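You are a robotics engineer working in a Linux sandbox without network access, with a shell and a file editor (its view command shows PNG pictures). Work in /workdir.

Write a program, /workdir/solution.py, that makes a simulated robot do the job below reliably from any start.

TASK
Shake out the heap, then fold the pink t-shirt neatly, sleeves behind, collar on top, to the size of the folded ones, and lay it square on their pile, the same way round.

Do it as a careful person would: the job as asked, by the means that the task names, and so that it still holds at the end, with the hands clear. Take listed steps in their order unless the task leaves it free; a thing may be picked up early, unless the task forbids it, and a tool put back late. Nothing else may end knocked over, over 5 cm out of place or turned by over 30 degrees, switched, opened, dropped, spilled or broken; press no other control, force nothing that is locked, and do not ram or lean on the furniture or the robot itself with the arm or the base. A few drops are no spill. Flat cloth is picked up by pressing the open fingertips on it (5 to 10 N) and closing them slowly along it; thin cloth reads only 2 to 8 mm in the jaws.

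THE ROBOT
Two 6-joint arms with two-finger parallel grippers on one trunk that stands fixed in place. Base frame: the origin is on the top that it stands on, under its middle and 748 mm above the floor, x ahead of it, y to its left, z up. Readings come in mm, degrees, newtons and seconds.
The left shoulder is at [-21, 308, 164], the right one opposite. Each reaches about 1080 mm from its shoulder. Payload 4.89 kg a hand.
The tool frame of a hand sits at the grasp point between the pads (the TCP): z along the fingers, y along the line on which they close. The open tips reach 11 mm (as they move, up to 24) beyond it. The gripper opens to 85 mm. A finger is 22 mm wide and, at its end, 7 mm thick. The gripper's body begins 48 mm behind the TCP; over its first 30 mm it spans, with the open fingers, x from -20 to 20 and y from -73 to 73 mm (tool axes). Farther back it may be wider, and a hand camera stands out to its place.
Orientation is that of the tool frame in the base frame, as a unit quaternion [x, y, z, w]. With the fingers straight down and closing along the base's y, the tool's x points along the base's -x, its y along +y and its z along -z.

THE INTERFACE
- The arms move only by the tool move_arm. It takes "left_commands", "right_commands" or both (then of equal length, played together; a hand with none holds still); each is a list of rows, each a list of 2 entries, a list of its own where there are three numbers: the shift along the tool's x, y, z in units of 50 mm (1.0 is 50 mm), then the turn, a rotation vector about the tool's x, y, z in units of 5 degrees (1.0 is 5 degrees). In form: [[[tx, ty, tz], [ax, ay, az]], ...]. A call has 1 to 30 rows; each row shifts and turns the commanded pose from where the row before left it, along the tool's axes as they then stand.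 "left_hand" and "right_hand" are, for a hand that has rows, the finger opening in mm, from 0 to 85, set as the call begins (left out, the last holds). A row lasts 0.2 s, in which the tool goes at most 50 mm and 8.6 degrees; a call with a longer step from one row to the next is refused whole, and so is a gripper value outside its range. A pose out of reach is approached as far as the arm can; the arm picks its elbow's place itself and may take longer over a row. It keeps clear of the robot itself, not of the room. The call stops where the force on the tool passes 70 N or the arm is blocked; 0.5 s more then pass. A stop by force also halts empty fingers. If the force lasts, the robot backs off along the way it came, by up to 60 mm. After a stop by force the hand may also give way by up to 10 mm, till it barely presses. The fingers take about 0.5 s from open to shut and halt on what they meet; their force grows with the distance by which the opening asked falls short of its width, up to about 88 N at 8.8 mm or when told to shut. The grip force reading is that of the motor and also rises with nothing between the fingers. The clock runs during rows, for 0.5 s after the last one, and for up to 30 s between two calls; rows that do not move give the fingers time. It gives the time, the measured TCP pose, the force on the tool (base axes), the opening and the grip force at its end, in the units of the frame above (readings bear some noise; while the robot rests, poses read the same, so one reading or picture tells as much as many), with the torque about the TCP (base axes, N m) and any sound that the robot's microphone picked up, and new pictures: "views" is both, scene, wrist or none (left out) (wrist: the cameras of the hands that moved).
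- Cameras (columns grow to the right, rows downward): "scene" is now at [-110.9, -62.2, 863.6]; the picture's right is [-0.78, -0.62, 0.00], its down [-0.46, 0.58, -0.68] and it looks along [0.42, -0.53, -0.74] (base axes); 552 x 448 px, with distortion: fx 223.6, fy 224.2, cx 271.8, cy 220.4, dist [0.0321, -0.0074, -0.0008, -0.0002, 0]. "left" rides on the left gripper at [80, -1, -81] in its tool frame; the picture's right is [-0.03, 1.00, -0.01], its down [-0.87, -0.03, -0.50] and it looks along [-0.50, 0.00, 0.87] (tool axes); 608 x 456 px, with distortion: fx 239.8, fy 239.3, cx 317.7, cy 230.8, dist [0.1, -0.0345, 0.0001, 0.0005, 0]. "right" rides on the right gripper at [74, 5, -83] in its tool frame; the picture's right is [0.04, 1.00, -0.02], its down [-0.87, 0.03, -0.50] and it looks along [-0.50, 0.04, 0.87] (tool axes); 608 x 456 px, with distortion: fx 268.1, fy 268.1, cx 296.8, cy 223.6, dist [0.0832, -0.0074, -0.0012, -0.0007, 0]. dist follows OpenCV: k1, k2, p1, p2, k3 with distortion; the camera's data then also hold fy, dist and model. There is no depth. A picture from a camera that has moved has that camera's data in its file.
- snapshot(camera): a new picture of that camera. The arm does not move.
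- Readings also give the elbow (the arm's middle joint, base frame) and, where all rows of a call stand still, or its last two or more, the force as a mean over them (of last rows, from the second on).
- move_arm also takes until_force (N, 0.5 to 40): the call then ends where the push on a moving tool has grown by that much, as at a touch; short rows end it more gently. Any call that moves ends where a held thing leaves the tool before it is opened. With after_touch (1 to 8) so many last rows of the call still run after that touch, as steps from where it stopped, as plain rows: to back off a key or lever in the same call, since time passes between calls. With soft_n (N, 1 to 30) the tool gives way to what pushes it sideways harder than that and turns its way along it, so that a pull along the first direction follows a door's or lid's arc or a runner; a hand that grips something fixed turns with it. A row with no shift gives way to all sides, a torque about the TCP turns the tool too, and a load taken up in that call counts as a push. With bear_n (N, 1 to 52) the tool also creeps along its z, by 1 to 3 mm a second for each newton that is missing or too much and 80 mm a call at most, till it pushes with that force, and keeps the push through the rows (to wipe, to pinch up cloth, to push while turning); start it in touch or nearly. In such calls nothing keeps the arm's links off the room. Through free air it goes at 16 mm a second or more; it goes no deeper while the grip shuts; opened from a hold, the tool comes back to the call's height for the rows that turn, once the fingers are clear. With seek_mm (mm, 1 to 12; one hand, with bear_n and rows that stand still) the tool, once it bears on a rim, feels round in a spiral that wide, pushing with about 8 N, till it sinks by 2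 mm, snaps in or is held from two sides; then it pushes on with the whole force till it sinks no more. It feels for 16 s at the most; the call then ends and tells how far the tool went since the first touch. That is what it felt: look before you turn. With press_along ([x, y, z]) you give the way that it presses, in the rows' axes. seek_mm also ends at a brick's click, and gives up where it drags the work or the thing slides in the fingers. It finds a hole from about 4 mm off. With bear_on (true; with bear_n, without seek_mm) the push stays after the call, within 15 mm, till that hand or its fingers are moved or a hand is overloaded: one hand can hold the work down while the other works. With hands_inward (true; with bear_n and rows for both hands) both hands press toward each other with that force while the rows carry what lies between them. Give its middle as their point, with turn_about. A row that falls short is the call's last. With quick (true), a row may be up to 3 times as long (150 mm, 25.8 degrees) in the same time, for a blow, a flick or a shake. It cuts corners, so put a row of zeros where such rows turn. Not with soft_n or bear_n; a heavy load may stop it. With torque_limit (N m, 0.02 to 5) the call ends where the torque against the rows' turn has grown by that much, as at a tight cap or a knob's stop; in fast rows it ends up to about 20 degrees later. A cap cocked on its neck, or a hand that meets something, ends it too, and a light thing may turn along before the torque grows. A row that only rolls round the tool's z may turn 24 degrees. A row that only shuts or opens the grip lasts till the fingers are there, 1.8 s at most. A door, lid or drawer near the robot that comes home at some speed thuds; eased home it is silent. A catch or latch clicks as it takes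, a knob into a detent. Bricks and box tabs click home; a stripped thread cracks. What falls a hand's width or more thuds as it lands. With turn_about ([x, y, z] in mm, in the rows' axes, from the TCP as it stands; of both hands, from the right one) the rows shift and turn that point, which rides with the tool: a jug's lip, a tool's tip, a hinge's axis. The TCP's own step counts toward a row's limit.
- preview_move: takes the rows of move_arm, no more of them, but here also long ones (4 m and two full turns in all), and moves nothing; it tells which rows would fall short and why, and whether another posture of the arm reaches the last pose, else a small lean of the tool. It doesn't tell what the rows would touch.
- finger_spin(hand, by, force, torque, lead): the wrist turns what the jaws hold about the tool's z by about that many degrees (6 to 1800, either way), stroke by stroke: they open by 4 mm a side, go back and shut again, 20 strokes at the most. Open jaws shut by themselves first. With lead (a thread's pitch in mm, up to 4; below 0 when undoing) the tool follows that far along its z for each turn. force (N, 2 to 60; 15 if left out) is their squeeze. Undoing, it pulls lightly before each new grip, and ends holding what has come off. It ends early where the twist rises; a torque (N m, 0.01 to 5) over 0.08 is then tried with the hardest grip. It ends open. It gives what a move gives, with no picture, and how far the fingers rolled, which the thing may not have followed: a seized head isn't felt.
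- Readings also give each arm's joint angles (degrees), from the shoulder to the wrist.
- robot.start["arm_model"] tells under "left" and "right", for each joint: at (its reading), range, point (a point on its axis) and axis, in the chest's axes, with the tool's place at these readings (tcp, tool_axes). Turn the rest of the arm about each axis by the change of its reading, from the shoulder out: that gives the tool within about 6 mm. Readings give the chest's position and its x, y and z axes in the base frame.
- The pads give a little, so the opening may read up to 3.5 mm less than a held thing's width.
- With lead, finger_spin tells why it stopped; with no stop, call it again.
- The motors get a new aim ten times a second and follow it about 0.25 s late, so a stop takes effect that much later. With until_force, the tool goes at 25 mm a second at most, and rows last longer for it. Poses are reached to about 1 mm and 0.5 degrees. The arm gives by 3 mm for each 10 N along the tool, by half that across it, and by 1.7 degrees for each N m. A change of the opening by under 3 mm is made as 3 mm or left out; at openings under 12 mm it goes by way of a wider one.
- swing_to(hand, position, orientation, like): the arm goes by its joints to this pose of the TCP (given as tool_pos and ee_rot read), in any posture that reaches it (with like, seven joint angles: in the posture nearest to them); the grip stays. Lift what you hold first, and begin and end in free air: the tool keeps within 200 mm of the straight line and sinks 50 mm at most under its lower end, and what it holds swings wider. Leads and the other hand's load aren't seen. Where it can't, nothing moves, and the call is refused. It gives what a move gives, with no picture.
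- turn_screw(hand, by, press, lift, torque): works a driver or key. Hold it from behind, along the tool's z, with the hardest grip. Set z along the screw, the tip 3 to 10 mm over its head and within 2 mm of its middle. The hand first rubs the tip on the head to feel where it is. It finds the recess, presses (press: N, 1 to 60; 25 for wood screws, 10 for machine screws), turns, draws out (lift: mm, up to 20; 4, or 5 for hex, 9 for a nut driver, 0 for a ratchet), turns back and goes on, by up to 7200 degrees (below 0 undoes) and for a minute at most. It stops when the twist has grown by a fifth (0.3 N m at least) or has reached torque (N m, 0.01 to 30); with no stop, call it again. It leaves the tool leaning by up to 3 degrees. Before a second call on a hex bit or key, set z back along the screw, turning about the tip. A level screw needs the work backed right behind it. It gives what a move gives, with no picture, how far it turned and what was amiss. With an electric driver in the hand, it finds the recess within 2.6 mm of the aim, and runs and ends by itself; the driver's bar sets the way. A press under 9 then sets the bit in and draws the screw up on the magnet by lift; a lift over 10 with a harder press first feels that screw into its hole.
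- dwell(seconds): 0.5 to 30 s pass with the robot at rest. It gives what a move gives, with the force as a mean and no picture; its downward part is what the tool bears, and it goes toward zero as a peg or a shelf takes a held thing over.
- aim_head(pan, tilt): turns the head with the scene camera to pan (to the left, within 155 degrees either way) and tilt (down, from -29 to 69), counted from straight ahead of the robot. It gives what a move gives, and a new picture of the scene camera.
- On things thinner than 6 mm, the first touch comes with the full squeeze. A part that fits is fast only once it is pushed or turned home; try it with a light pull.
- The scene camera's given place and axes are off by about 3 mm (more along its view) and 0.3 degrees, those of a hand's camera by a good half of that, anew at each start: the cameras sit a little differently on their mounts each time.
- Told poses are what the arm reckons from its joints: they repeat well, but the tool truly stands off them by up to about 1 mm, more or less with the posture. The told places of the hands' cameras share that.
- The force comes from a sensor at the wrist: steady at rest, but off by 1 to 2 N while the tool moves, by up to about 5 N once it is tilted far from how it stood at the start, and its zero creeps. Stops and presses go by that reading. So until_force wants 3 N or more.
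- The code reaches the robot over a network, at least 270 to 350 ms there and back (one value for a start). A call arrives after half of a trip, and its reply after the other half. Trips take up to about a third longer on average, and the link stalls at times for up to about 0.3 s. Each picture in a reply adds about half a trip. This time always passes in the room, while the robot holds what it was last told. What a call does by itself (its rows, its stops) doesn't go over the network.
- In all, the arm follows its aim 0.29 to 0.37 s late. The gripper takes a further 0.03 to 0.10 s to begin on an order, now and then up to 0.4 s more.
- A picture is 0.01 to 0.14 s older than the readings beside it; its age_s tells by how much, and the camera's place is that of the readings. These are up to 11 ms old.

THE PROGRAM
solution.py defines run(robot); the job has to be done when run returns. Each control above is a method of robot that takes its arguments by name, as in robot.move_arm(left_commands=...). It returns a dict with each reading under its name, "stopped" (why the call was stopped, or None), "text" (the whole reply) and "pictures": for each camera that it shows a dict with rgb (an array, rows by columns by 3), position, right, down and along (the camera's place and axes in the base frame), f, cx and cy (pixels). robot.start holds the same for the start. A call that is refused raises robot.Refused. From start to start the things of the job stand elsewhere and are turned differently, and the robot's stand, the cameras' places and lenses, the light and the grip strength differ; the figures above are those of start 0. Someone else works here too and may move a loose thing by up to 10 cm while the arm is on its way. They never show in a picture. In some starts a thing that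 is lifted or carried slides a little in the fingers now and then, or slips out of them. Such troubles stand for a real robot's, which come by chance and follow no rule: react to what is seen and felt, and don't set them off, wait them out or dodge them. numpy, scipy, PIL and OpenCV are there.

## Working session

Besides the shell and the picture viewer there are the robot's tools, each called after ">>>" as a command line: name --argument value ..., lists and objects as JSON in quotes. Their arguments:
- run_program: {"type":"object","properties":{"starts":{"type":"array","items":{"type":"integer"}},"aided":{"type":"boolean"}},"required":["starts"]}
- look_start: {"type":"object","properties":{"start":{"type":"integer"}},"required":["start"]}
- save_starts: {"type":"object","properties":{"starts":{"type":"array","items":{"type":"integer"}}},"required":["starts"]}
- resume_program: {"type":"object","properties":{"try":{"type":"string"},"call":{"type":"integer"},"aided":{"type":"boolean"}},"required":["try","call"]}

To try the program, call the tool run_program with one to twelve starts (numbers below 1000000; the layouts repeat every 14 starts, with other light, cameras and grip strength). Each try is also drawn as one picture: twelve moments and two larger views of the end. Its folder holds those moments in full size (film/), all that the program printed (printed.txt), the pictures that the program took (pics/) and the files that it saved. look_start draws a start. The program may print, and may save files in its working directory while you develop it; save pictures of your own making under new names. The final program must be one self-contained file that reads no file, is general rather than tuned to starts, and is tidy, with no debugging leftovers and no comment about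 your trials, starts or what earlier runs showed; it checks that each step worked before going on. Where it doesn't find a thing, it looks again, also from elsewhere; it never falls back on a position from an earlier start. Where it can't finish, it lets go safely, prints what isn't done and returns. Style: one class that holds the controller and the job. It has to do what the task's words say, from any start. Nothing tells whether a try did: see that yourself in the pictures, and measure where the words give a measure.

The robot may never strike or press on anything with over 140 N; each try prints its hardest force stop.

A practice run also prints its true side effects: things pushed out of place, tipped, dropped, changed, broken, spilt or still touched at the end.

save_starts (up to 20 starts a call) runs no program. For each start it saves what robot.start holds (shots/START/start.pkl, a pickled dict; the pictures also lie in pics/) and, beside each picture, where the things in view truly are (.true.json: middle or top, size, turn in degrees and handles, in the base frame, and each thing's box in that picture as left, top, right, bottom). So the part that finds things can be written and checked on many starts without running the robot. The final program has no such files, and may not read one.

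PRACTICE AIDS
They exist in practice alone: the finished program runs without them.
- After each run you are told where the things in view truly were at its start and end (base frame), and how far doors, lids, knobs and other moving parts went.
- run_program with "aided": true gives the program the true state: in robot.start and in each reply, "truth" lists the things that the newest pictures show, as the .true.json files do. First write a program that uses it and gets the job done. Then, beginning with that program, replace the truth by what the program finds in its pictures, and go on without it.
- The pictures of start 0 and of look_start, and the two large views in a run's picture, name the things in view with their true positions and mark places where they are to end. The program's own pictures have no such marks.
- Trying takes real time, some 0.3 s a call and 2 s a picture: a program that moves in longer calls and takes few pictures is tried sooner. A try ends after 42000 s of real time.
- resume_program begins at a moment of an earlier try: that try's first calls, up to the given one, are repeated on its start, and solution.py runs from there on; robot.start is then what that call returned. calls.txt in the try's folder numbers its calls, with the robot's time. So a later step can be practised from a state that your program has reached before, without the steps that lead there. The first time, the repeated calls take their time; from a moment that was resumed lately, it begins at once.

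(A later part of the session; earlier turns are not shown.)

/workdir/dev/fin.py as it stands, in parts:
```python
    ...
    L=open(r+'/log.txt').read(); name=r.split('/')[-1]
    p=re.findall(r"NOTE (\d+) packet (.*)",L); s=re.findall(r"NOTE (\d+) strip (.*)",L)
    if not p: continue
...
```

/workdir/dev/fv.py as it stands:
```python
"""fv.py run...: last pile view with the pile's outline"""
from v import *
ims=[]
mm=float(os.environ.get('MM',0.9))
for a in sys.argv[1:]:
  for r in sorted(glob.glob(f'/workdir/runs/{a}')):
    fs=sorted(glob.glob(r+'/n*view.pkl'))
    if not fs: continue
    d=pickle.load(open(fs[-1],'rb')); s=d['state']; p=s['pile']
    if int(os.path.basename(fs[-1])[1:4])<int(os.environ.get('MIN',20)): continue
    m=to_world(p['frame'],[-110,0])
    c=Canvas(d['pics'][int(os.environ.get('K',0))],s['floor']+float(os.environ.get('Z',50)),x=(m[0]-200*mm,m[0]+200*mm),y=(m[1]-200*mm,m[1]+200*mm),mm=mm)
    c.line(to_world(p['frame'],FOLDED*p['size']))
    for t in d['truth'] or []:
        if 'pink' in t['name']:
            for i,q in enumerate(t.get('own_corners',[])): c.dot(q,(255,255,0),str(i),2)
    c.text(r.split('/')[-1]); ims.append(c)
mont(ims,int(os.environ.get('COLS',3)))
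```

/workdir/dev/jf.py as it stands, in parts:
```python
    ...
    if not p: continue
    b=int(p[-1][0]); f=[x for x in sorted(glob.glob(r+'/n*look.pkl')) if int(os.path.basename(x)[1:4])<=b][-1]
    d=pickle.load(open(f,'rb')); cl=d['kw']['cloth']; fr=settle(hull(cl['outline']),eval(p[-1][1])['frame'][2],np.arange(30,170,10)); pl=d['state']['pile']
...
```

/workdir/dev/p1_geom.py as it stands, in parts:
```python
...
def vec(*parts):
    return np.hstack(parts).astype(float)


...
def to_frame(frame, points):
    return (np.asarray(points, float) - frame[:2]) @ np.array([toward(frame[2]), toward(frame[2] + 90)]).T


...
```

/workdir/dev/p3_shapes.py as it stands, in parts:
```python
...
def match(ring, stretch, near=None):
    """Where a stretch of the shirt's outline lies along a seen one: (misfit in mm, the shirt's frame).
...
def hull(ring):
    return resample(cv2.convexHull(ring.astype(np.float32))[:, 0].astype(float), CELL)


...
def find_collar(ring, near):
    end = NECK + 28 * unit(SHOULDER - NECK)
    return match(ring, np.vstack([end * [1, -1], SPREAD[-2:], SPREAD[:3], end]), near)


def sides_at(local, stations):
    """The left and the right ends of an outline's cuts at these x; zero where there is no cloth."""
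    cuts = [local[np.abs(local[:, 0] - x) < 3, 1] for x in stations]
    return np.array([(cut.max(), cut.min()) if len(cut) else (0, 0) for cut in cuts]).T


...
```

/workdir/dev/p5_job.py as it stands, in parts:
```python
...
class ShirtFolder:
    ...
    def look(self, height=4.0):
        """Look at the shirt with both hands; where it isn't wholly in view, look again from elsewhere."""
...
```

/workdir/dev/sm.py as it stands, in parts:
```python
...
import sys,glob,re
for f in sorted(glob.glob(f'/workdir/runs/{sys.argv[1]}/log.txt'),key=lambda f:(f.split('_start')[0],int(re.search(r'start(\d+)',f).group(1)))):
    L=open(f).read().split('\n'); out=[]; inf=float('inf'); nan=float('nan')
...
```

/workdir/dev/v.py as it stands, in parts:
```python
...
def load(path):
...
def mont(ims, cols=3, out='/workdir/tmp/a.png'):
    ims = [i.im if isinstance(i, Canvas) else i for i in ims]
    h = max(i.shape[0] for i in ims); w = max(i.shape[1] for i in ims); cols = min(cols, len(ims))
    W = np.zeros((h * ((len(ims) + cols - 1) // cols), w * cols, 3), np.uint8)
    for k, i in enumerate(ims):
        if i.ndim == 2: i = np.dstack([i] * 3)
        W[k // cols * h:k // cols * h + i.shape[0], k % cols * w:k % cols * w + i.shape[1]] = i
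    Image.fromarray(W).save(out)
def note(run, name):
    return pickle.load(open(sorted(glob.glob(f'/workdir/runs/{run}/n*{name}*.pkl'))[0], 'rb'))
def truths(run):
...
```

View /workdir/tmp/a.png

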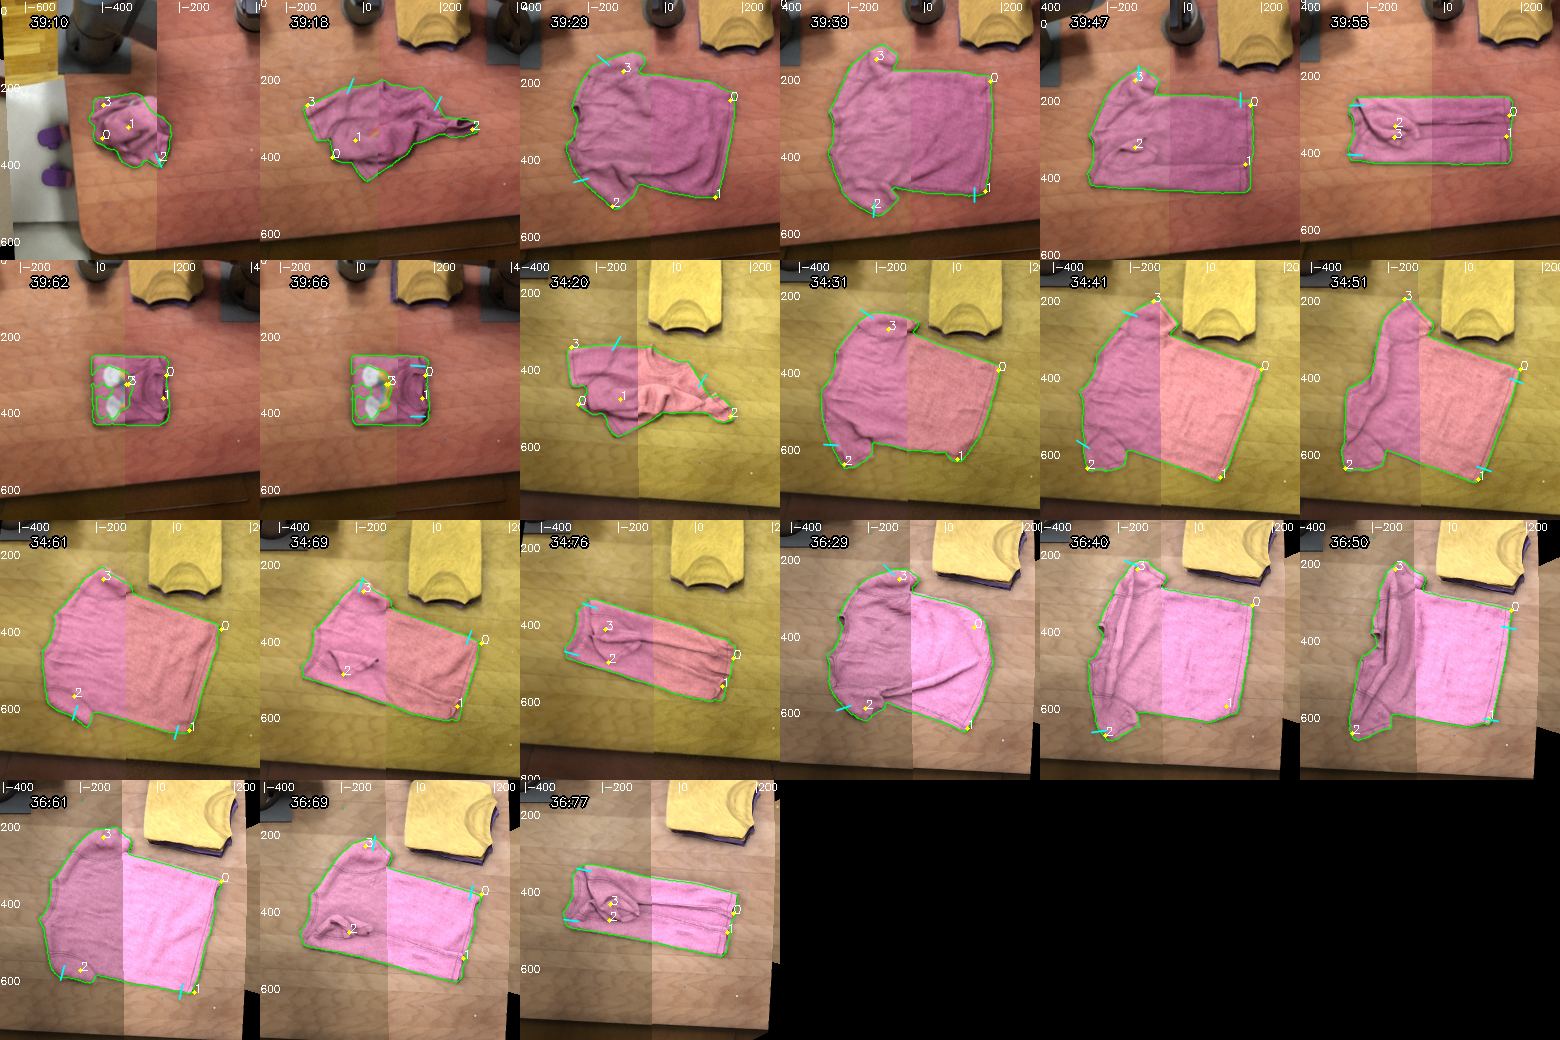

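```bash
cd /workdir/dev && sed -n '/NOTE 66 packet/,/^\[75/p' /workdir/runs/017_start39/log.txt | grep -v " T c\|stops so far" | cut -c1-190; sed -n '/NOTE 2[0-9]* packet {/,/^\[262/p' /workdir/runs/017_start39/log.txt | grep -v " T c\|stops so far" | cut -c1-190 | tail -16; sed -n '/^\[297/,/^\[300/p' /workdir/runs/017_start39/log.txt | grep -v " T c\|stops so far" | cut -c1-190; python3 lk.py 017_start35:25-42 017_start43:25-42 017_start47:25-42 017_start37:25-45 017_start42:25-56 017_start46:25-54 017_start45:25-65 017_start39:290-305
```

```text
NOTE 66 packet {'frame': [337, -12, 89], 'length': 204.18, 'sides': [[90, 91, 91, 91, 90], [-90, -91, -91, -91, -88]]}
NOTE 66 plan {'cost': 494.94, 'trouble': 21.17}
[67 t=229.2 real=2149] rows=14 {'left_hand': 85.0, 'right_hand': 85.0, 'views': 'wrist'} 
     left [275, 159, 119, -1, 0, 0] F [-0.6, 0.3, 0.4] gap 85.2 0.0 j [27, -19, 0, 136, 118, 90, 26]
     right [407, 160, 119, 179, 10, 0] F [-0.6, 0.4, -1.6] gap 85.2 0.0 j [45, 31, 0, 79, 103, 83, -134]
NOTE 67 hover {'cloth': {'middle': [338, 105], 'area': 25724.0, 'print': 0.0, 'whole': True, 'confirmed': True}}
[68 t=231.5 real=2168] rows=5 {'left_hand': 70, 'right_hand': 70} 
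     left [275, 159, 9, -1, 0, 12] F [-0.8, -0.1, 0.0] gap 70.5 0.4 j [17, -8, 0, 153, 148, 79, 16]
     right [407, 159, 9, 178, 11, 12] F [-1.3, 0.2, -1.8] gap 70.0 0.0 j [48, 43, 0, 75, 102, 90, -131]
[69 t=233.1 real=2208] rows=3 {'bear_n': 7.0} 
     left [275, 159, 4, -1, 0, 12] F [-0.4, 0.2, -0.4] gap 70.5 0.1 j [17, -6, 0, 153, 150, 79, 16]
     right [405, 157, 0, 178, 10, 11] F [-0.5, 0.4, 1.2] gap 70.5 1.2 j [48, 43, 0, 76, 104, 90, -131]
[70 t=234.6 real=2248] rows=3 {'bear_n': 7.0} 
     left [275, 157, -2, -1, 0, 12] F [-0.6, 0.4, 0.7] gap 70.5 0.8 j [18, -4, 0, 153, 152, 79, 16]
     right [405, 158, -1, 179, 10, 11] F [-1.1, 3.6, 6.4] gap 71.2 3.0 j [48, 43, 0, 76, 104, 90, -131]
[71 t=236.2 real=2288] rows=3 {'bear_n': 7.0} 
     left [275, 157, -3, -1, 0, 12] F [-2.0, 1.9, 6.1] gap 71.2 2.2 j [18, -4, 0, 154, 153, 79, 17]
     right [405, 158, -1, 178, 10, 11] F [1.4, 3.4, 5.7] gap 71.5 3.2 j [48, 43, 0, 76, 105, 90, -131]
[72 t=237.4 real=2333] rows=1 {'left_hand': 0, 'right_hand': 0, 'bear_n': 7.0} STOP stopped in row 1 (left hand): the force on the tool passed its limit at 72 N (the readings are from after 
     left [275, 156, 3, -1, 0, 11] F [-0.5, -2.8, 11.4] gap 16.5 7.8 j [18, -5, 0, 153, 151, 79, 17]
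     right [406, 160, 5, 179, 10, 10] F [-1.8, 0.8, 2.1] gap 11.5 4.5 j [48, 42, 0, 77, 105, 89, -131]
     TEXT stopped in row 1 (left hand): the force on the tool passed its limit at 72 N (the readings are from after the stop); the commanded pose is now the measured one
NOTE 72 MISHAP {'what': 'stopped in row 1 (left hand): the force on the tool passed its limit at 72 N (the readings are from after the stop); the commanded pose is now the measured one'}
[73 t=241.6 real=2471] rows=7 {'left_hand': 40.0, 'right_hand': 40.0} 
     left [276, 158, 146, -1, 0, 11] F [-1.0, -0.2, -1.2] gap 39.5 0.1 j [18, -28, 0, 139, 115, 79, 17]
     right [405, 160, 147, 179, 10, 10] F [-0.8, -0.4, -1.7] gap 40.5 0.0 j [48, 35, 0, 67, 88, 89, -131]
[74 t=246.1 real=2482] rows=15 {'right_hand': 85.0, 'left_hand': 85.0} 
     left [31, 121, 680, 0, 0, 0] F [-1.0, 0.4, 0.1] gap 84.8 0.0 j [69, 0, 0, 25, 25, 90, 69]
     right [406, 161, 228, 179, 10, 10] F [-1.4, 0.4, -2.6] gap 85.2 0.2 j [48, 34, 0, 57, 76, 89, -131]
[75 t=252.5 real=2488] rows=27 {'views': 'wrist'} 
     right [413, 174, 10, 176, 11, 11] F [0.1, -0.9, -2.9] gap 70.5 0.1 j [48, 45, 0, 71, 100, 90, -128]
[258 t=895.4 real=7311] rows=3 {'bear_n': 7.0} 
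     left [283, 186, 3, -5, 1, 12] F [-0.7, 0.3, -0.1] gap 70.0 0.0 j [11, -9, 0, 154, 147, 78, 6]
     right [411, 172, 0, 176, 11, 11] F [-0.8, 0.0, 2.0] gap 70.8 0.9 j [48, 45, 0, 73, 102, 90, -128]
[259 t=897.0 real=7329] rows=3 {'bear_n': 7.0} 
     left [282, 185, -2, -5, 1, 11] F [-1.3, 0.1, 3.7] gap 70.5 0.2 j [11, -7, 0, 155, 149, 78, 7]
     right [411, 172, -1, 176, 10, 10] F [-0.9, 1.7, 4.9] gap 71.2 2.8 j [48, 45, 0, 73, 103, 89, -128]
[260 t=898.5 real=7349] rows=3 {'bear_n': 7.0} 
     left [282, 185, -3, -5, 1, 11] F [-1.5, 1.2, 5.8] gap 70.8 1.5 j [12, -7, 0, 155, 149, 79, 7]
     right [411, 173, -2, 176, 10, 10] F [-1.2, 2.6, 6.8] gap 71.5 3.8 j [48, 45, 0, 73, 104, 89, -128]
[261 t=899.8 real=7373] rows=1 {'left_hand': 0, 'right_hand': 0, 'bear_n': 7.0} STOP stopped in row 1 (left hand): the force on the tool passed its limit at 89 N (the readings are from after
     left [284, 186, 2, -5, 1, 11] F [0.3, 0.0, 4.8] gap 22.5 2.1 j [11, -8, 0, 154, 148, 79, 7]
     right [413, 175, 5, 176, 10, 10] F [-1.7, -3.3, 7.6] gap 8.0 32.5 j [48, 45, 0, 73, 103, 89, -128]
     TEXT stopped in row 1 (left hand): the force on the tool passed its limit at 89 N (the readings are from after the stop); the commanded pose is now the measured one
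NOTE 261 MISHAP {'what': 'stopped in row 1 (left hand): the force on the tool passed its limit at 89 N (the readings are from after the stop); the commanded pose is now the measured one'}
[262 t=903.8 real=7441] rows=7 {'left_hand': 40.0, 'right_hand': 40.0} 
[297 t=1031.6 real=8130] rows=14 {'left_hand': 85.0, 'right_hand': 85.0, 'views': 'wrist'} 
     left [350, 114, 430, -90, 0, 0] F [-0.5, 0.1, 0.5] gap 85.2 0.0 j [28, -10, 0, 84, 73, 90, -62]
     right [350, -186, 430, 90, 0, 0] F [-0.3, 0.1, -2.5] gap 85.2 0.0 j [18, -17, 0, 88, 72, 90, -72]
NOTE 297 look {'cloth': {'middle': [336, -30], 'area': 146728.0, 'print': 0.0, 'whole': True}}
NOTE 297 flat {'frame': [324, -250, -92], 'flaw': -2.05, 'sleeves': -7.25}
NOTE 297 plan {'cost': 815.7, 'trouble': 270.91}
[298 t=1041.1 real=8140] rows=28 {'left_hand': 85.0, 'right_hand': 85.0, 'views': 'wrist'} 
     left [503, 150, 120, -92, 0, -10] F [-0.3, -0.2, 1.1] gap 85.2 0.1 j [21, 12, 0, 108, 116, 100, -70]
     right [554, -130, 119, -92, -1, -10] F [-4.3, 1.8, 1.2] gap 84.8 0.1 j [12, 13, 0, 108, 124, 80, 105]
NOTE 298 hover {'cloth': {'middle': [336, -30], 'area': 146728.0, 'print': 0.0, 'whole': True, 'confirmed': False}}
[299 t=1043.3 real=8145] rows=6 {'left_hand': 40.0, 'right_hand': 40.0} STOP stopped in row 5 (right hand): the force on the tool passed its limit at 98 N (the readings are from after the st
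     left [503, 148, 25, -92, 2, -10] F [-0.6, 0.0, 0.7] gap 40.5 0.0 j [21, 21, 0, 112, 127, 99, -71]
     right [555, -130, 24, -92, 2, -10] F [-0.1, 0.7, -1.0] gap 40.0 0.0 j [12, 22, 0, 112, 134, 80, 104]
     TEXT stopped in row 5 (right hand): the force on the tool passed its limit at 98 N (the readings are from after the stop); the commanded pose is now the measured one
NOTE 299 MISHAP {'what': 'stopped in row 5 (right hand): the force on the tool passed its limit at 98 N (the readings are from after the stop); the commanded pose is now the measured one'}
[300 t=1045.7 real=8148] rows=6 {'left_hand': 40.0, 'right_hand': 40.0} 
```

View /workdir/tmp/a.png

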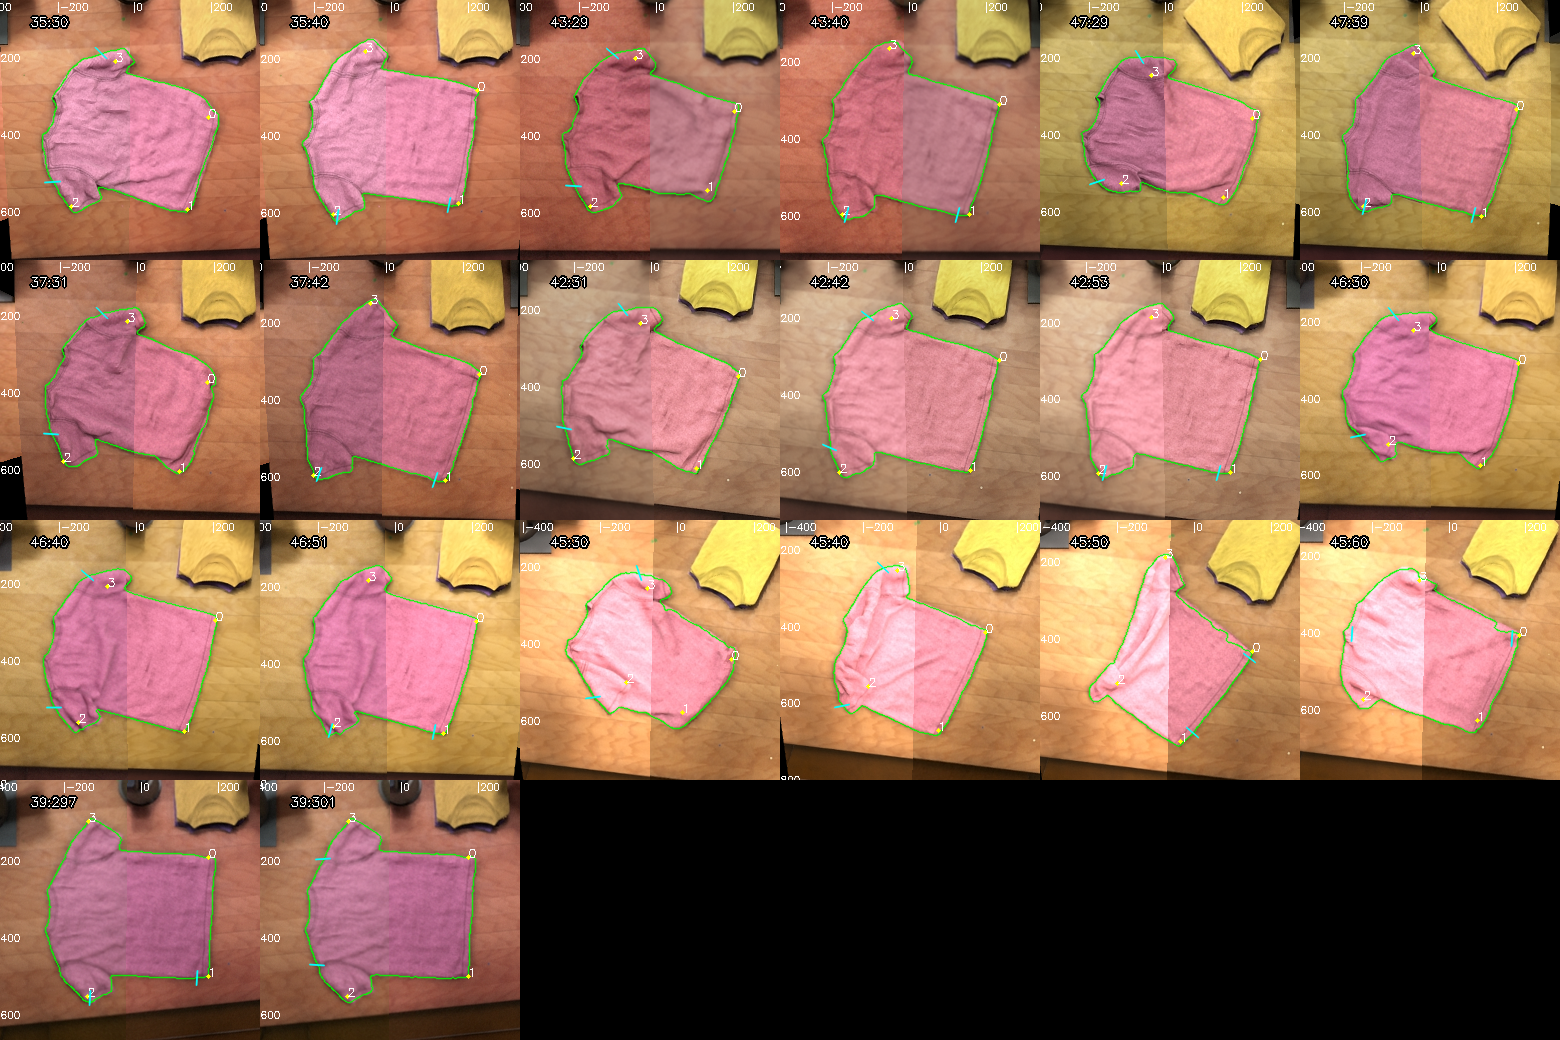

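```bash
cd /workdir/dev && ls /workdir/runs/017_start39/pics | grep -E "^(29[6-9]|30[01])"; python3 - <<'E'
from v import *
d=note('017_start39','298'); s=d['state']; print(s['table'], s['place'], to_frame(s['table'],[555,-130]))
for h,p in d['kw']['paths'].items(): print(h, p.round())
ims=[p['rgb'] for p in d['pics']]+[p['rgb'] for p in note('017_start39','297')['pics']]
ims+=[np.array(Image.open(f).convert('RGB').resize((608,456))) for f in sorted(glob.glob('/workdir/runs/017_start39/film/*'))[-2:]]
mont(ims,3)
E
```

```text
297_left.json
297_left.png
297_right.json
297_right.png
300_left.json
300_left.png
300_right.json
300_right.png
[ 641.9 -443.3    6. ] [ 310. -250.  -96.] [-53.6 320.7]
left [[503. 149. 119. -92.  -0. -10.]
 [503. 149.   3. -92.   2. -10.]
 [482. 149.  30. -92.  -8. -10.]
 [448. 151.  49. -92. -20.  -9.]
 [405. 153.  30. -92. -34.  -9.]
 [380. 154.  19. -92. -40.  -8.]
 [355. 155.  34. -92. -40.  -8.]
 [335. 155. 134. -92. -20.  -9.]]
right [[ 555. -131.  119.  -92.   -0.  -10.]
 [ 555. -131.    3.  -92.    2.  -10.]
 [ 512. -129.   59.  -92.   -8.    0.]
 [ 443. -126.   96.  -92.  -20.    1.]
 [ 356. -123.   59.  -92.  -34.    1.]
 [ 306. -121.   19.  -92.  -40.    2.]
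 [ 281. -120.   34.  -92.  -40.    2.]
 [ 261. -119.  134.  -92.  -20.    1.]]
```

View /workdir/tmp/a.png

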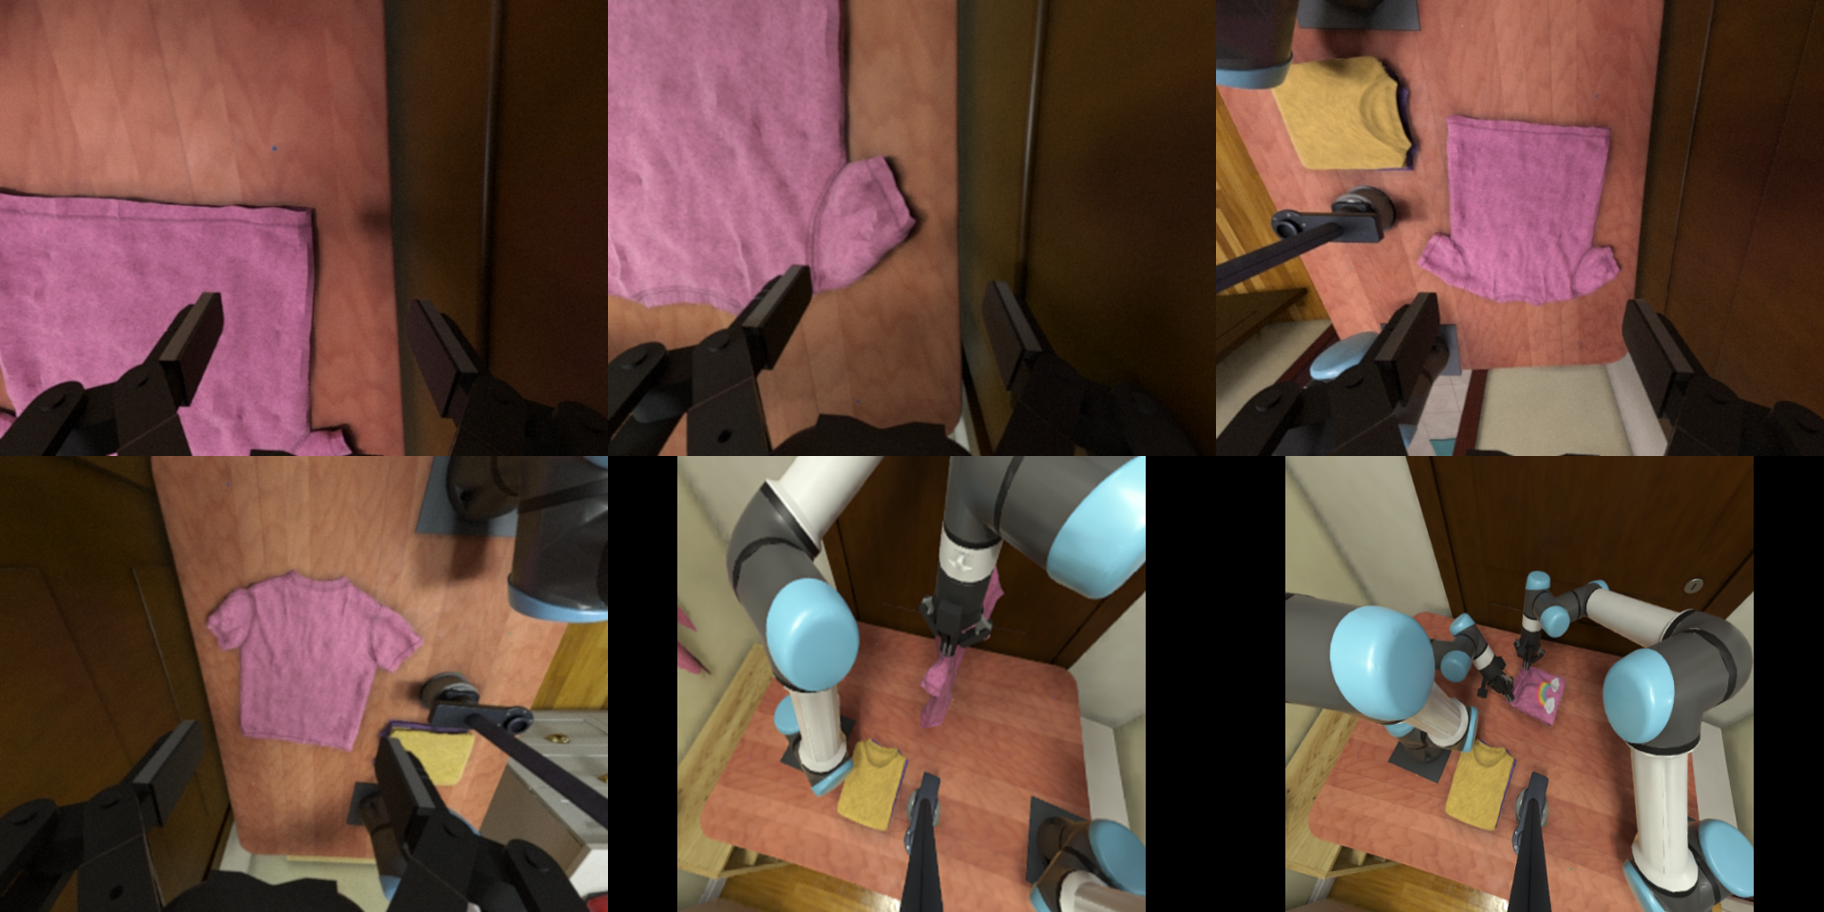

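```bash
cd /workdir/dev && MM=2.8 COLS=7 python3 lk.py 017_start37:98-165 017_start44:39-86 017_start38:28-52 017_start45:68-125 017_start47:78-121 017_start46:112-170
```

```text
(no output)
```

View /workdir/tmp/a.png

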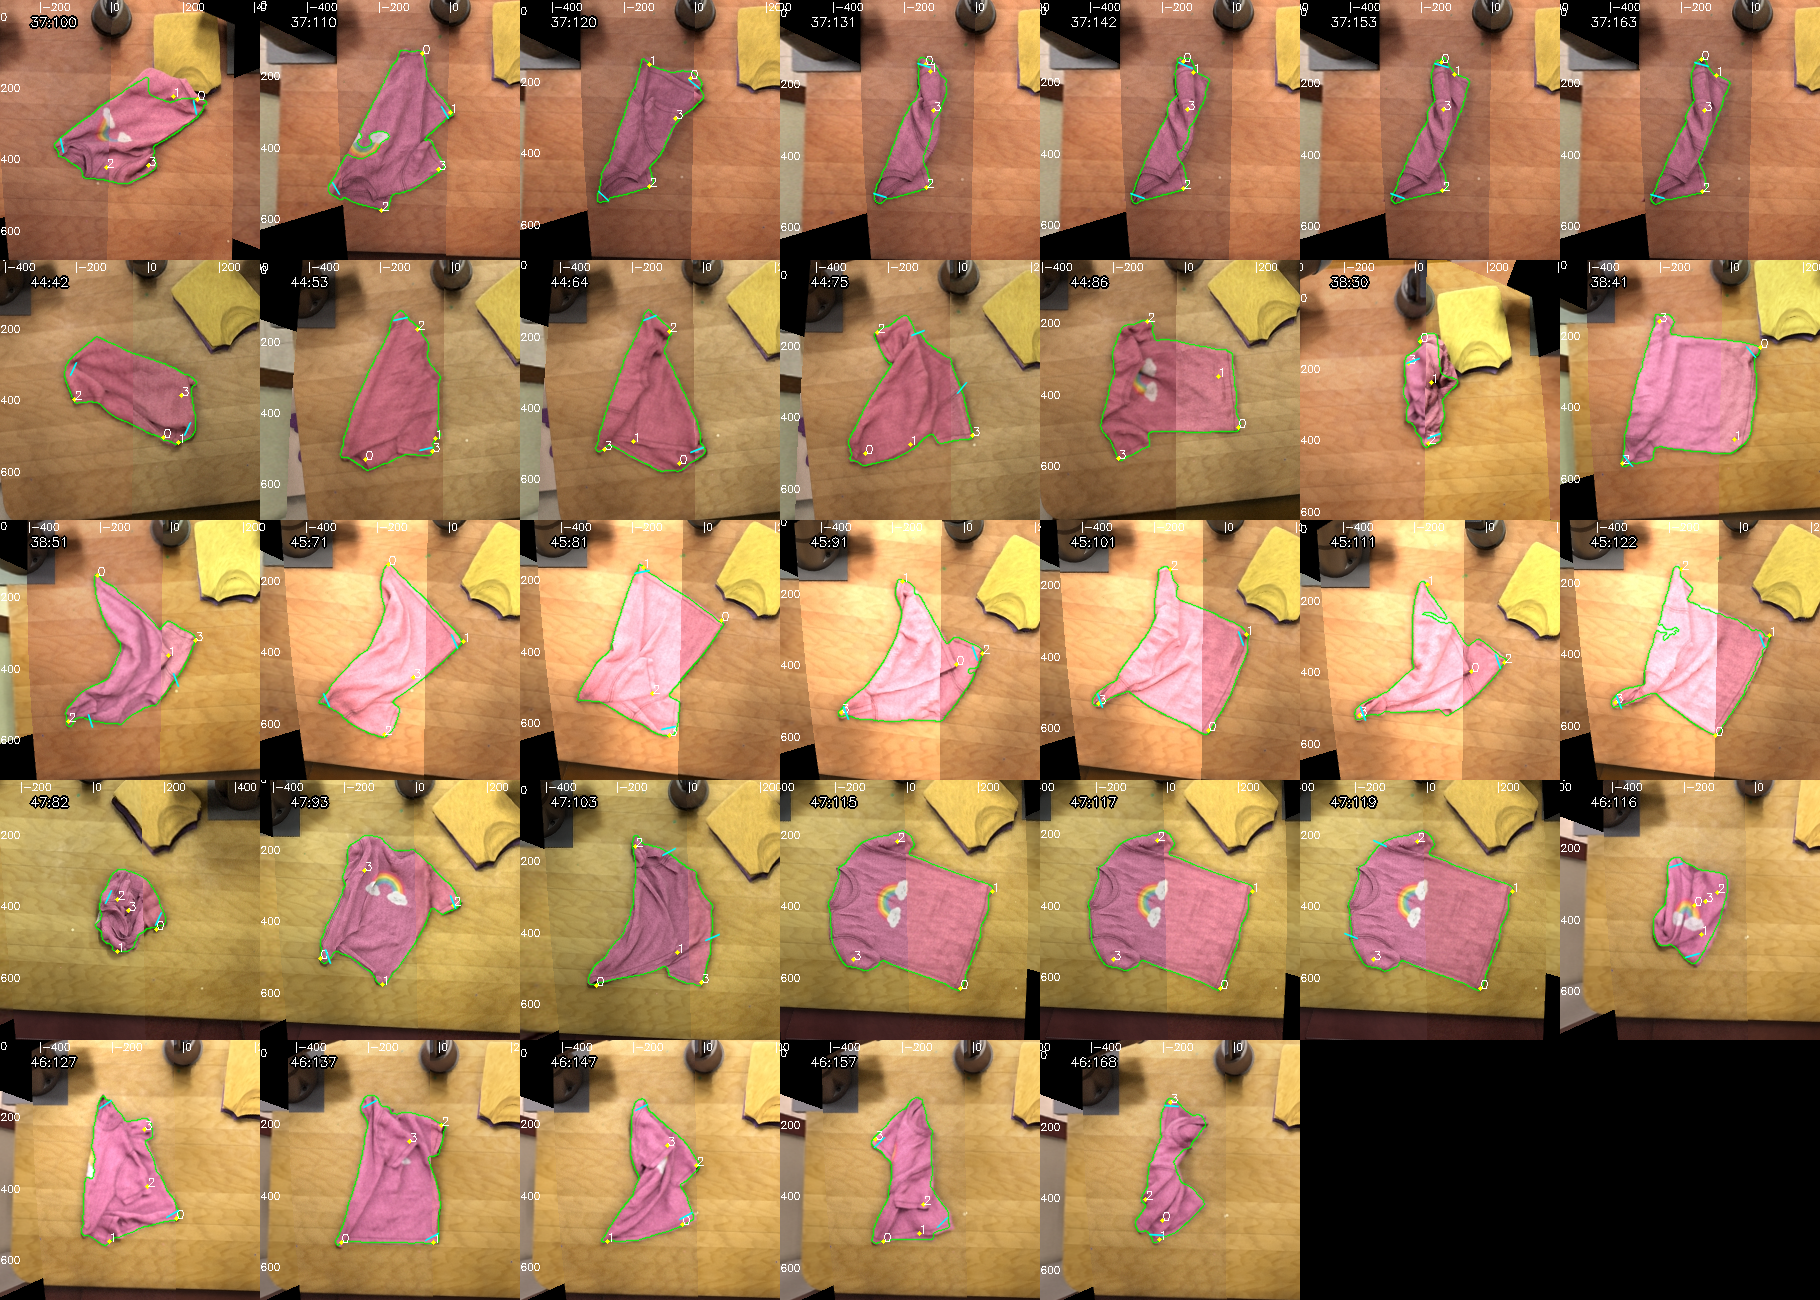

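```bash
cd /workdir/dev && python3 - <<'E'
import glob,re
for f in sorted(glob.glob('/workdir/runs/01[67]*/log.txt')):
    L=open(f).read().split('\n'); t0=0; out=[]; jaw=0
    for i,l in enumerate(L):
        m=re.match(r'\[(\d+) t=([\d.]+)',l)
        if not m: continue
        t=float(m.group(2)); o=re.search(r"_hand': ([\d.]+)",l)
        if o and float(o.group(1))==0 and 'bear' in l:
            s=f"{t-t0:.1f}"
            if jaw>50:
                g=[re.search(r'(left|right) \[\S+ \S+ (\S+),.* F \[(.*?)\] gap ([\d.]+) ([\d.]+) j \[\S+ \S+ \S+ (\d+)',x) for x in L[i+1:i+3]]
                s=f"[{jaw:.0f}: {s} "+' '.join(f"z{x.group(2)} F({x.group(3)}) g{x.group(4)} e{x.group(6)}" for x in g if x)+']'
            out.append(s)
        elif o: jaw=float(o.group(1))
        t0=t
    print(f.split('/')[-2][-9:],' '.join(out[:2]+[o for o in out if o[0]=='['])[:250])
E
COLS=4 python3 fv.py 017_start3[4568] 017_start4[237]
```

```text
6_start20 1.3 1.5 [56: 2.5 z-1 F(0.2, -1.2, 8.2) g5.3 e134 z0 F(-1.3, -0.9, 9.0) g4.1 e66]
6_start21 5.9 1.6 [56: 6.0 z2 F(1.4, -2.4, 8.4) g6.8 e150 z4 F(-0.4, -0.3, 7.5) g6.5 e64]
6_start22 6.0 2.5
6_start23 6.0 1.9 [64: 6.0 z-1 F(1.0, -2.0, 7.2) g7.1 e136 z-1 F(0.8, -1.6, 8.2) g6.8 e58]
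6_start24 6.1 1.7 [56: 6.1 z7 F(0.2, 0.1, 6.3) g6.8 e153 z8 F(-2.0, -1.6, 7.6) g7.6 e69]
6_start25 6.0 1.5 [56: 6.0 z4 F(1.1, -1.3, 7.9) g6.8 e155 z8 F(2.0, -1.3, 7.5) g7.2 e68]
6_start26 1.3 1.4 [56: 5.8 z0 F(-0.4, -0.5, 7.1) g7.5 e150 z-3 F(-1.2, -1.4, 7.7) g4.8 e67]
6_start27 6.0 1.6 [56: 2.9 z4 F(-1.1, -2.1, 9.3) g9.0 e126 z4 F(-1.2, -2.3, 9.7) g6.6 e52]
6_start29 6.0 1.6 [56: 6.1 z5 F(1.3, 0.2, 6.4) g7.1 e152 z4 F(-1.6, -0.2, 7.2) g6.5 e64]
6_start30 4.8 1.6 [56: 2.7 z3 F(-0.7, -1.2, 8.5) g8.1 e144 z4 F(-1.0, -1.9, 8.6) g10.5 e54]
6_start31 6.1 1.6 [56: 6.1 z3 F(0.0, -3.1, 8.3) g6.9 e134 z2 F(1.4, -0.7, 7.1) g6.0 e58]
6_start33 5.9 1.4 [64: 3.0 z5 F(1.2, -1.9, 9.1) g8.4 e145 z6 F(-2.9, -2.1, 8.7) g6.7 e54]
7_start34 6.0 1.6 [64: 2.6 z-2 F(0.2, -0.8, 6.9) g3.6 e132 z0 F(0.9, -1.1, 7.3) g6.1 e66]
7_start35 1.6 1.6 [70: 2.8 z2 F(0.7, -2.5, 9.3) g7.2 e152 z1 F(-2.4, -1.4, 9.6) g6.8 e67]
7_start36 6.0 1.6 [64: 6.0 z4 F(1.5, -3.5, 8.4) g7.2 e140 z1 F(-2.7, -2.8, 7.9) g6.3 e64]
7_start37 1.3 1.6 [64: 6.0 z-1 F(1.1, -3.2, 8.3) g8.5 e149 z-4 F(0.0, -1.0, 7.1) g8.1 e56]
7_start38 1.3 1.6 [64: 2.7 z7 F(-0.2, -1.5, 9.5) g8.7 e153 z5 F(0.5, -1.0, 8.3) g7.5 e66]
7_start39 1.3 1.4 [70: 1.2 z3 F(-0.5, -2.8, 11.4) g16.5 e153 z5 F(-1.8, 0.8, 2.1) g11.5 e77] [70: 1.3 z2 F(0.3, 0.0, 4.8) g22.5 e154 z5 F(-1.7, -3.3, 7.6) g8.0 e73]
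7_start42 1.5 1.5 [64: 5.9 z0 F(1.1, -1.0, 7.8) g6.7 e152 z-2 F(-1.4, -1.3, 7.6) g5.9 e60]
7_start43 1.6 1.6 [64: 3.0 z4 F(-1.0, -1.4, 8.7) g8.7 e149 z4 F(-2.7, -1.9, 10.5) g7.2 e60]
7_start44 2.5 1.6
7_start45 1.5 1.6
7_start46 6.0 1.3 [64: 2.4 z9 F(1.0, -1.3, 9.5) g7.9 e151 z8 F(-0.6, -0.9, 9.4) g8.2 e67]
7_start47 6.0 1.5 [64: 3.2 z7 F(0.5, -2.9, 12.0) g10.4 e147 z6 F(-1.2, -1.7, 9.7) g9.5 e57] [64: 2.3 z7 F(-0.9, -3.1, 9.5) g8.5 e138 z6 F(1.5, -1.8, 8.8) g8.8 e55]
```

View /workdir/tmp/a.png

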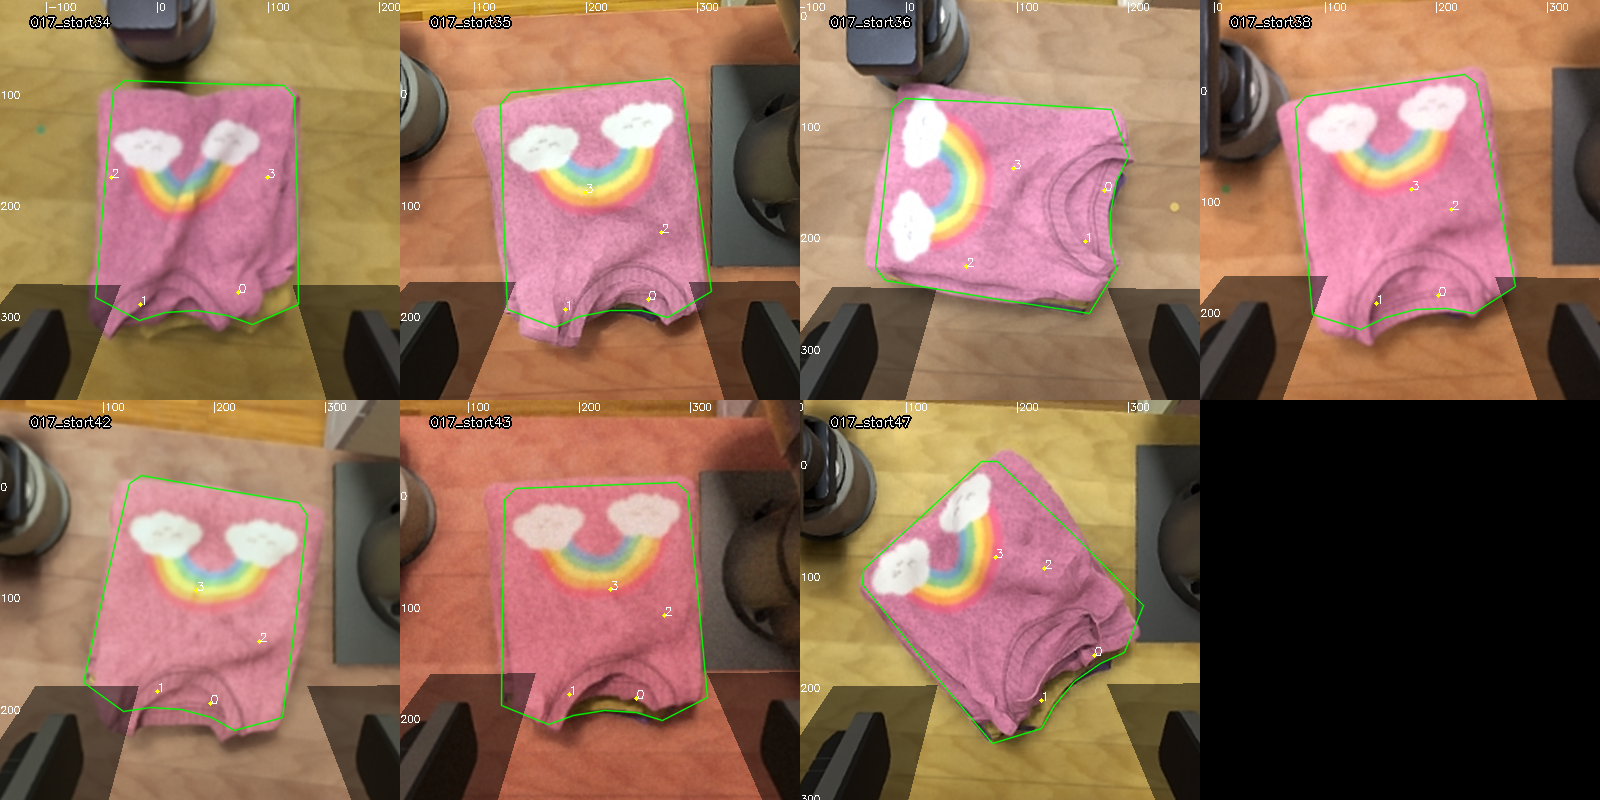

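```bash
cd /workdir/dev && cat > co.py <<'E'
"""co.py glob: the true neck against the outline at each stage"""
from v import *
import re
inf=np.inf
for r in sorted(glob.glob(f'/workdir/runs/{sys.argv[1]}')):
    L=open(r+'/log.txt').read(); name=r.split('/')[-1]; T=truths(name)
    p=re.findall(r"NOTE (\d+) packet (.*)",L)
    if not p: continue
    b=int(p[0][0]); a,q=[(int(n),eval(d)) for n,d in re.findall(r"NOTE (\d+) flat (.*)",L) if int(n)<b][-1]
    f=np.array(q['frame'],float); out=[name[-7:]]; last=None
    for x in sorted(glob.glob(r+'/n*look.pkl')):
        n=int(os.path.basename(x)[1:4])
        if not a<=n<b: continue
        d=pickle.load(open(x,'rb')); ring=d['kw']['cloth']['outline']; nk=T[n][2][:2]
        if last is not None and np.linalg.norm(T[n][0]-last)<3: continue
        last=T[n][0]
        lo=to_frame(vec(nk,f[2]),ring)
        if n==a: out.append(f"vis {to_frame(f,nk).round()}")
        elif np.ptp(lo[:,0])>300:
            m,c=find_collar(lo,vec(10,0,0)); s=sides_at(lo,[-45,-200,-390]); out.append(f"| {s[0].round()} {s[1].round() if s[1][1]>-120 else ''} c{m:.1f} {c[1] if c is not None else 99:.0f}")
        else: out.append(f"| pk {sides_at(hull(lo),[45,170]).round().ravel()}")
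    print(re.sub(r'\. *',' ',' '.join(out)).replace(' ]',']'))
E
python3 co.py '01[67]*'
```

```text
start20 vis [410 -6] | [93 96 95]  c0 9 -0 | [94 95 91] [-83 -85 -80] c1 5 3 | pk [103 101 -81 -86]
start21 vis [415 2] | [88 91 92]  c3 4 -7 | [89 88 83] [-78 -83 -84] c2 3 -2 | pk [ 89 95 -85 -81]
start23 vis [419 -2] | [80 86 90]  c0 9 2 | [82 78 72] [ -93 -97 -103] c0 9 1 | pk [ 85 87 -93 -89]
start24 vis [417 3] | [84 84 85]  c2 0 -3 | [85 85 84] [-86 -91 -93] c3 1 3 | pk [ 88 100 -90 -80]
start25 vis [408 2] | [88 88 92]  c1 2 -6 | [90 84 74] [ -95 -100 -103] c1 0 -4 | pk [ 96 99 -87 -80]
start26 vis [419 -1] | [81 83 85]  c2 1 -0 | [80 80 75] [-89 -94 -98] c2 4 -0 | pk [ 91 95 -88 -80]
start27 vis [419 -3] | [93 97 94]  c2 3 -0 | [93 93 84] [-77 -84 -87] c2 8 2 | pk [ 96 105 -74 -78]
start29 vis [420 -2] | [86 87 86]  c2 0 -2 | [86 87 85] [-82 -85 -88] c2 8 1 | pk [ 92 97 -82 -79]
start30 vis [414 -6] | [ 87 92 100]  c2 8 1 | [88 93 96] [-83 -80 -79] c3 7 2 | pk [ 93 95 -82 -85]
start31 vis [408 5] | [86 88 82]  c2 2 -2 | [89 88 82] [-95 -96 -99] c1 7 -1 | pk [ 92 96 -89 -92]
start33 vis [412 -1] | [93 93 91]  c2 4 -3 | [94 93 86] [-90 -88 -90] c2 8 2 | pk [108 114 -82 -70]
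start34 vis [-4 8] | [72 74 71]  c1 0 -2 | [74 75 73] [-96 -97 -94] c0 8 -1 | pk [  71 73 -109 -104]
start35 vis [-18 0] | [93 97 95]  c2 6 -0 | [95 96 93] [-76 -79 -84] c3 5 5 | pk [112 110 -74 -72]
start36 vis [-8 -2] | [83 82 88]  c1 2 3 | [83 75 71] [-89 -91 -99] c1 3 2 | pk [ 96 98 -84 -73]
start37 vis [-7 -1] | [78 81 81]  c1 5 -2 | [77 79 80] [-90 -97 -99] c1 2 -2 | pk [  81 84 -102 -97]
start38 vis [-9 1] | [87 87 83]  c1 0 -3 | [89 85 75] [-90 -98 -96] c0 9 -3 | pk [ 97 100 -89 -85]
start39 vis [-18 13] | [86 90 93]  c2 0 1 | [85 86 83] [-85 -90 -93] c2 2 3 | pk [ 95 93 -86 -87]
start42 vis [-23 -2] | [83 83 81]  c2 4 -2 | [85 82 73] [ -89 -94 -101] c2 6 1 | pk [ 95 99 -83 -80]
start43 vis [-23 5] | [86 92 88]  c2 0 1 | [87 89 79] [-86 -89 -95] c2 2 2 | pk [107 110 -75 -71]
start46 vis [-18 6] | [90 99 98]  c0 8 1 | [90 97 89] [-80 -81 -83] c1 3 7 | pk [ 93 101 -81 -81]
start47 vis [-16 2] | [79 89 90]  c0 9 -3 | [79 82 73] [-92 -96 -99] c1 1 -2 | pk [ 88 0 -97 0]
```

```bash
cd /workdir/dev && NOLINE=1 MM=2.0 COLS=6 python3 lk.py 017_start47:128-167 017_start42:40-77 017_start46:38-77 017_start34:55-85 017_start39:165-167 && python3 -c "
from PIL import Image
i=Image.open('/workdir/tmp/a.png'); i.resize((int(i.width*1.2),int(i.height*1.2)),Image.LANCZOS).save('/workdir/tmp/a.png')"
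```

```text
(no output)
```

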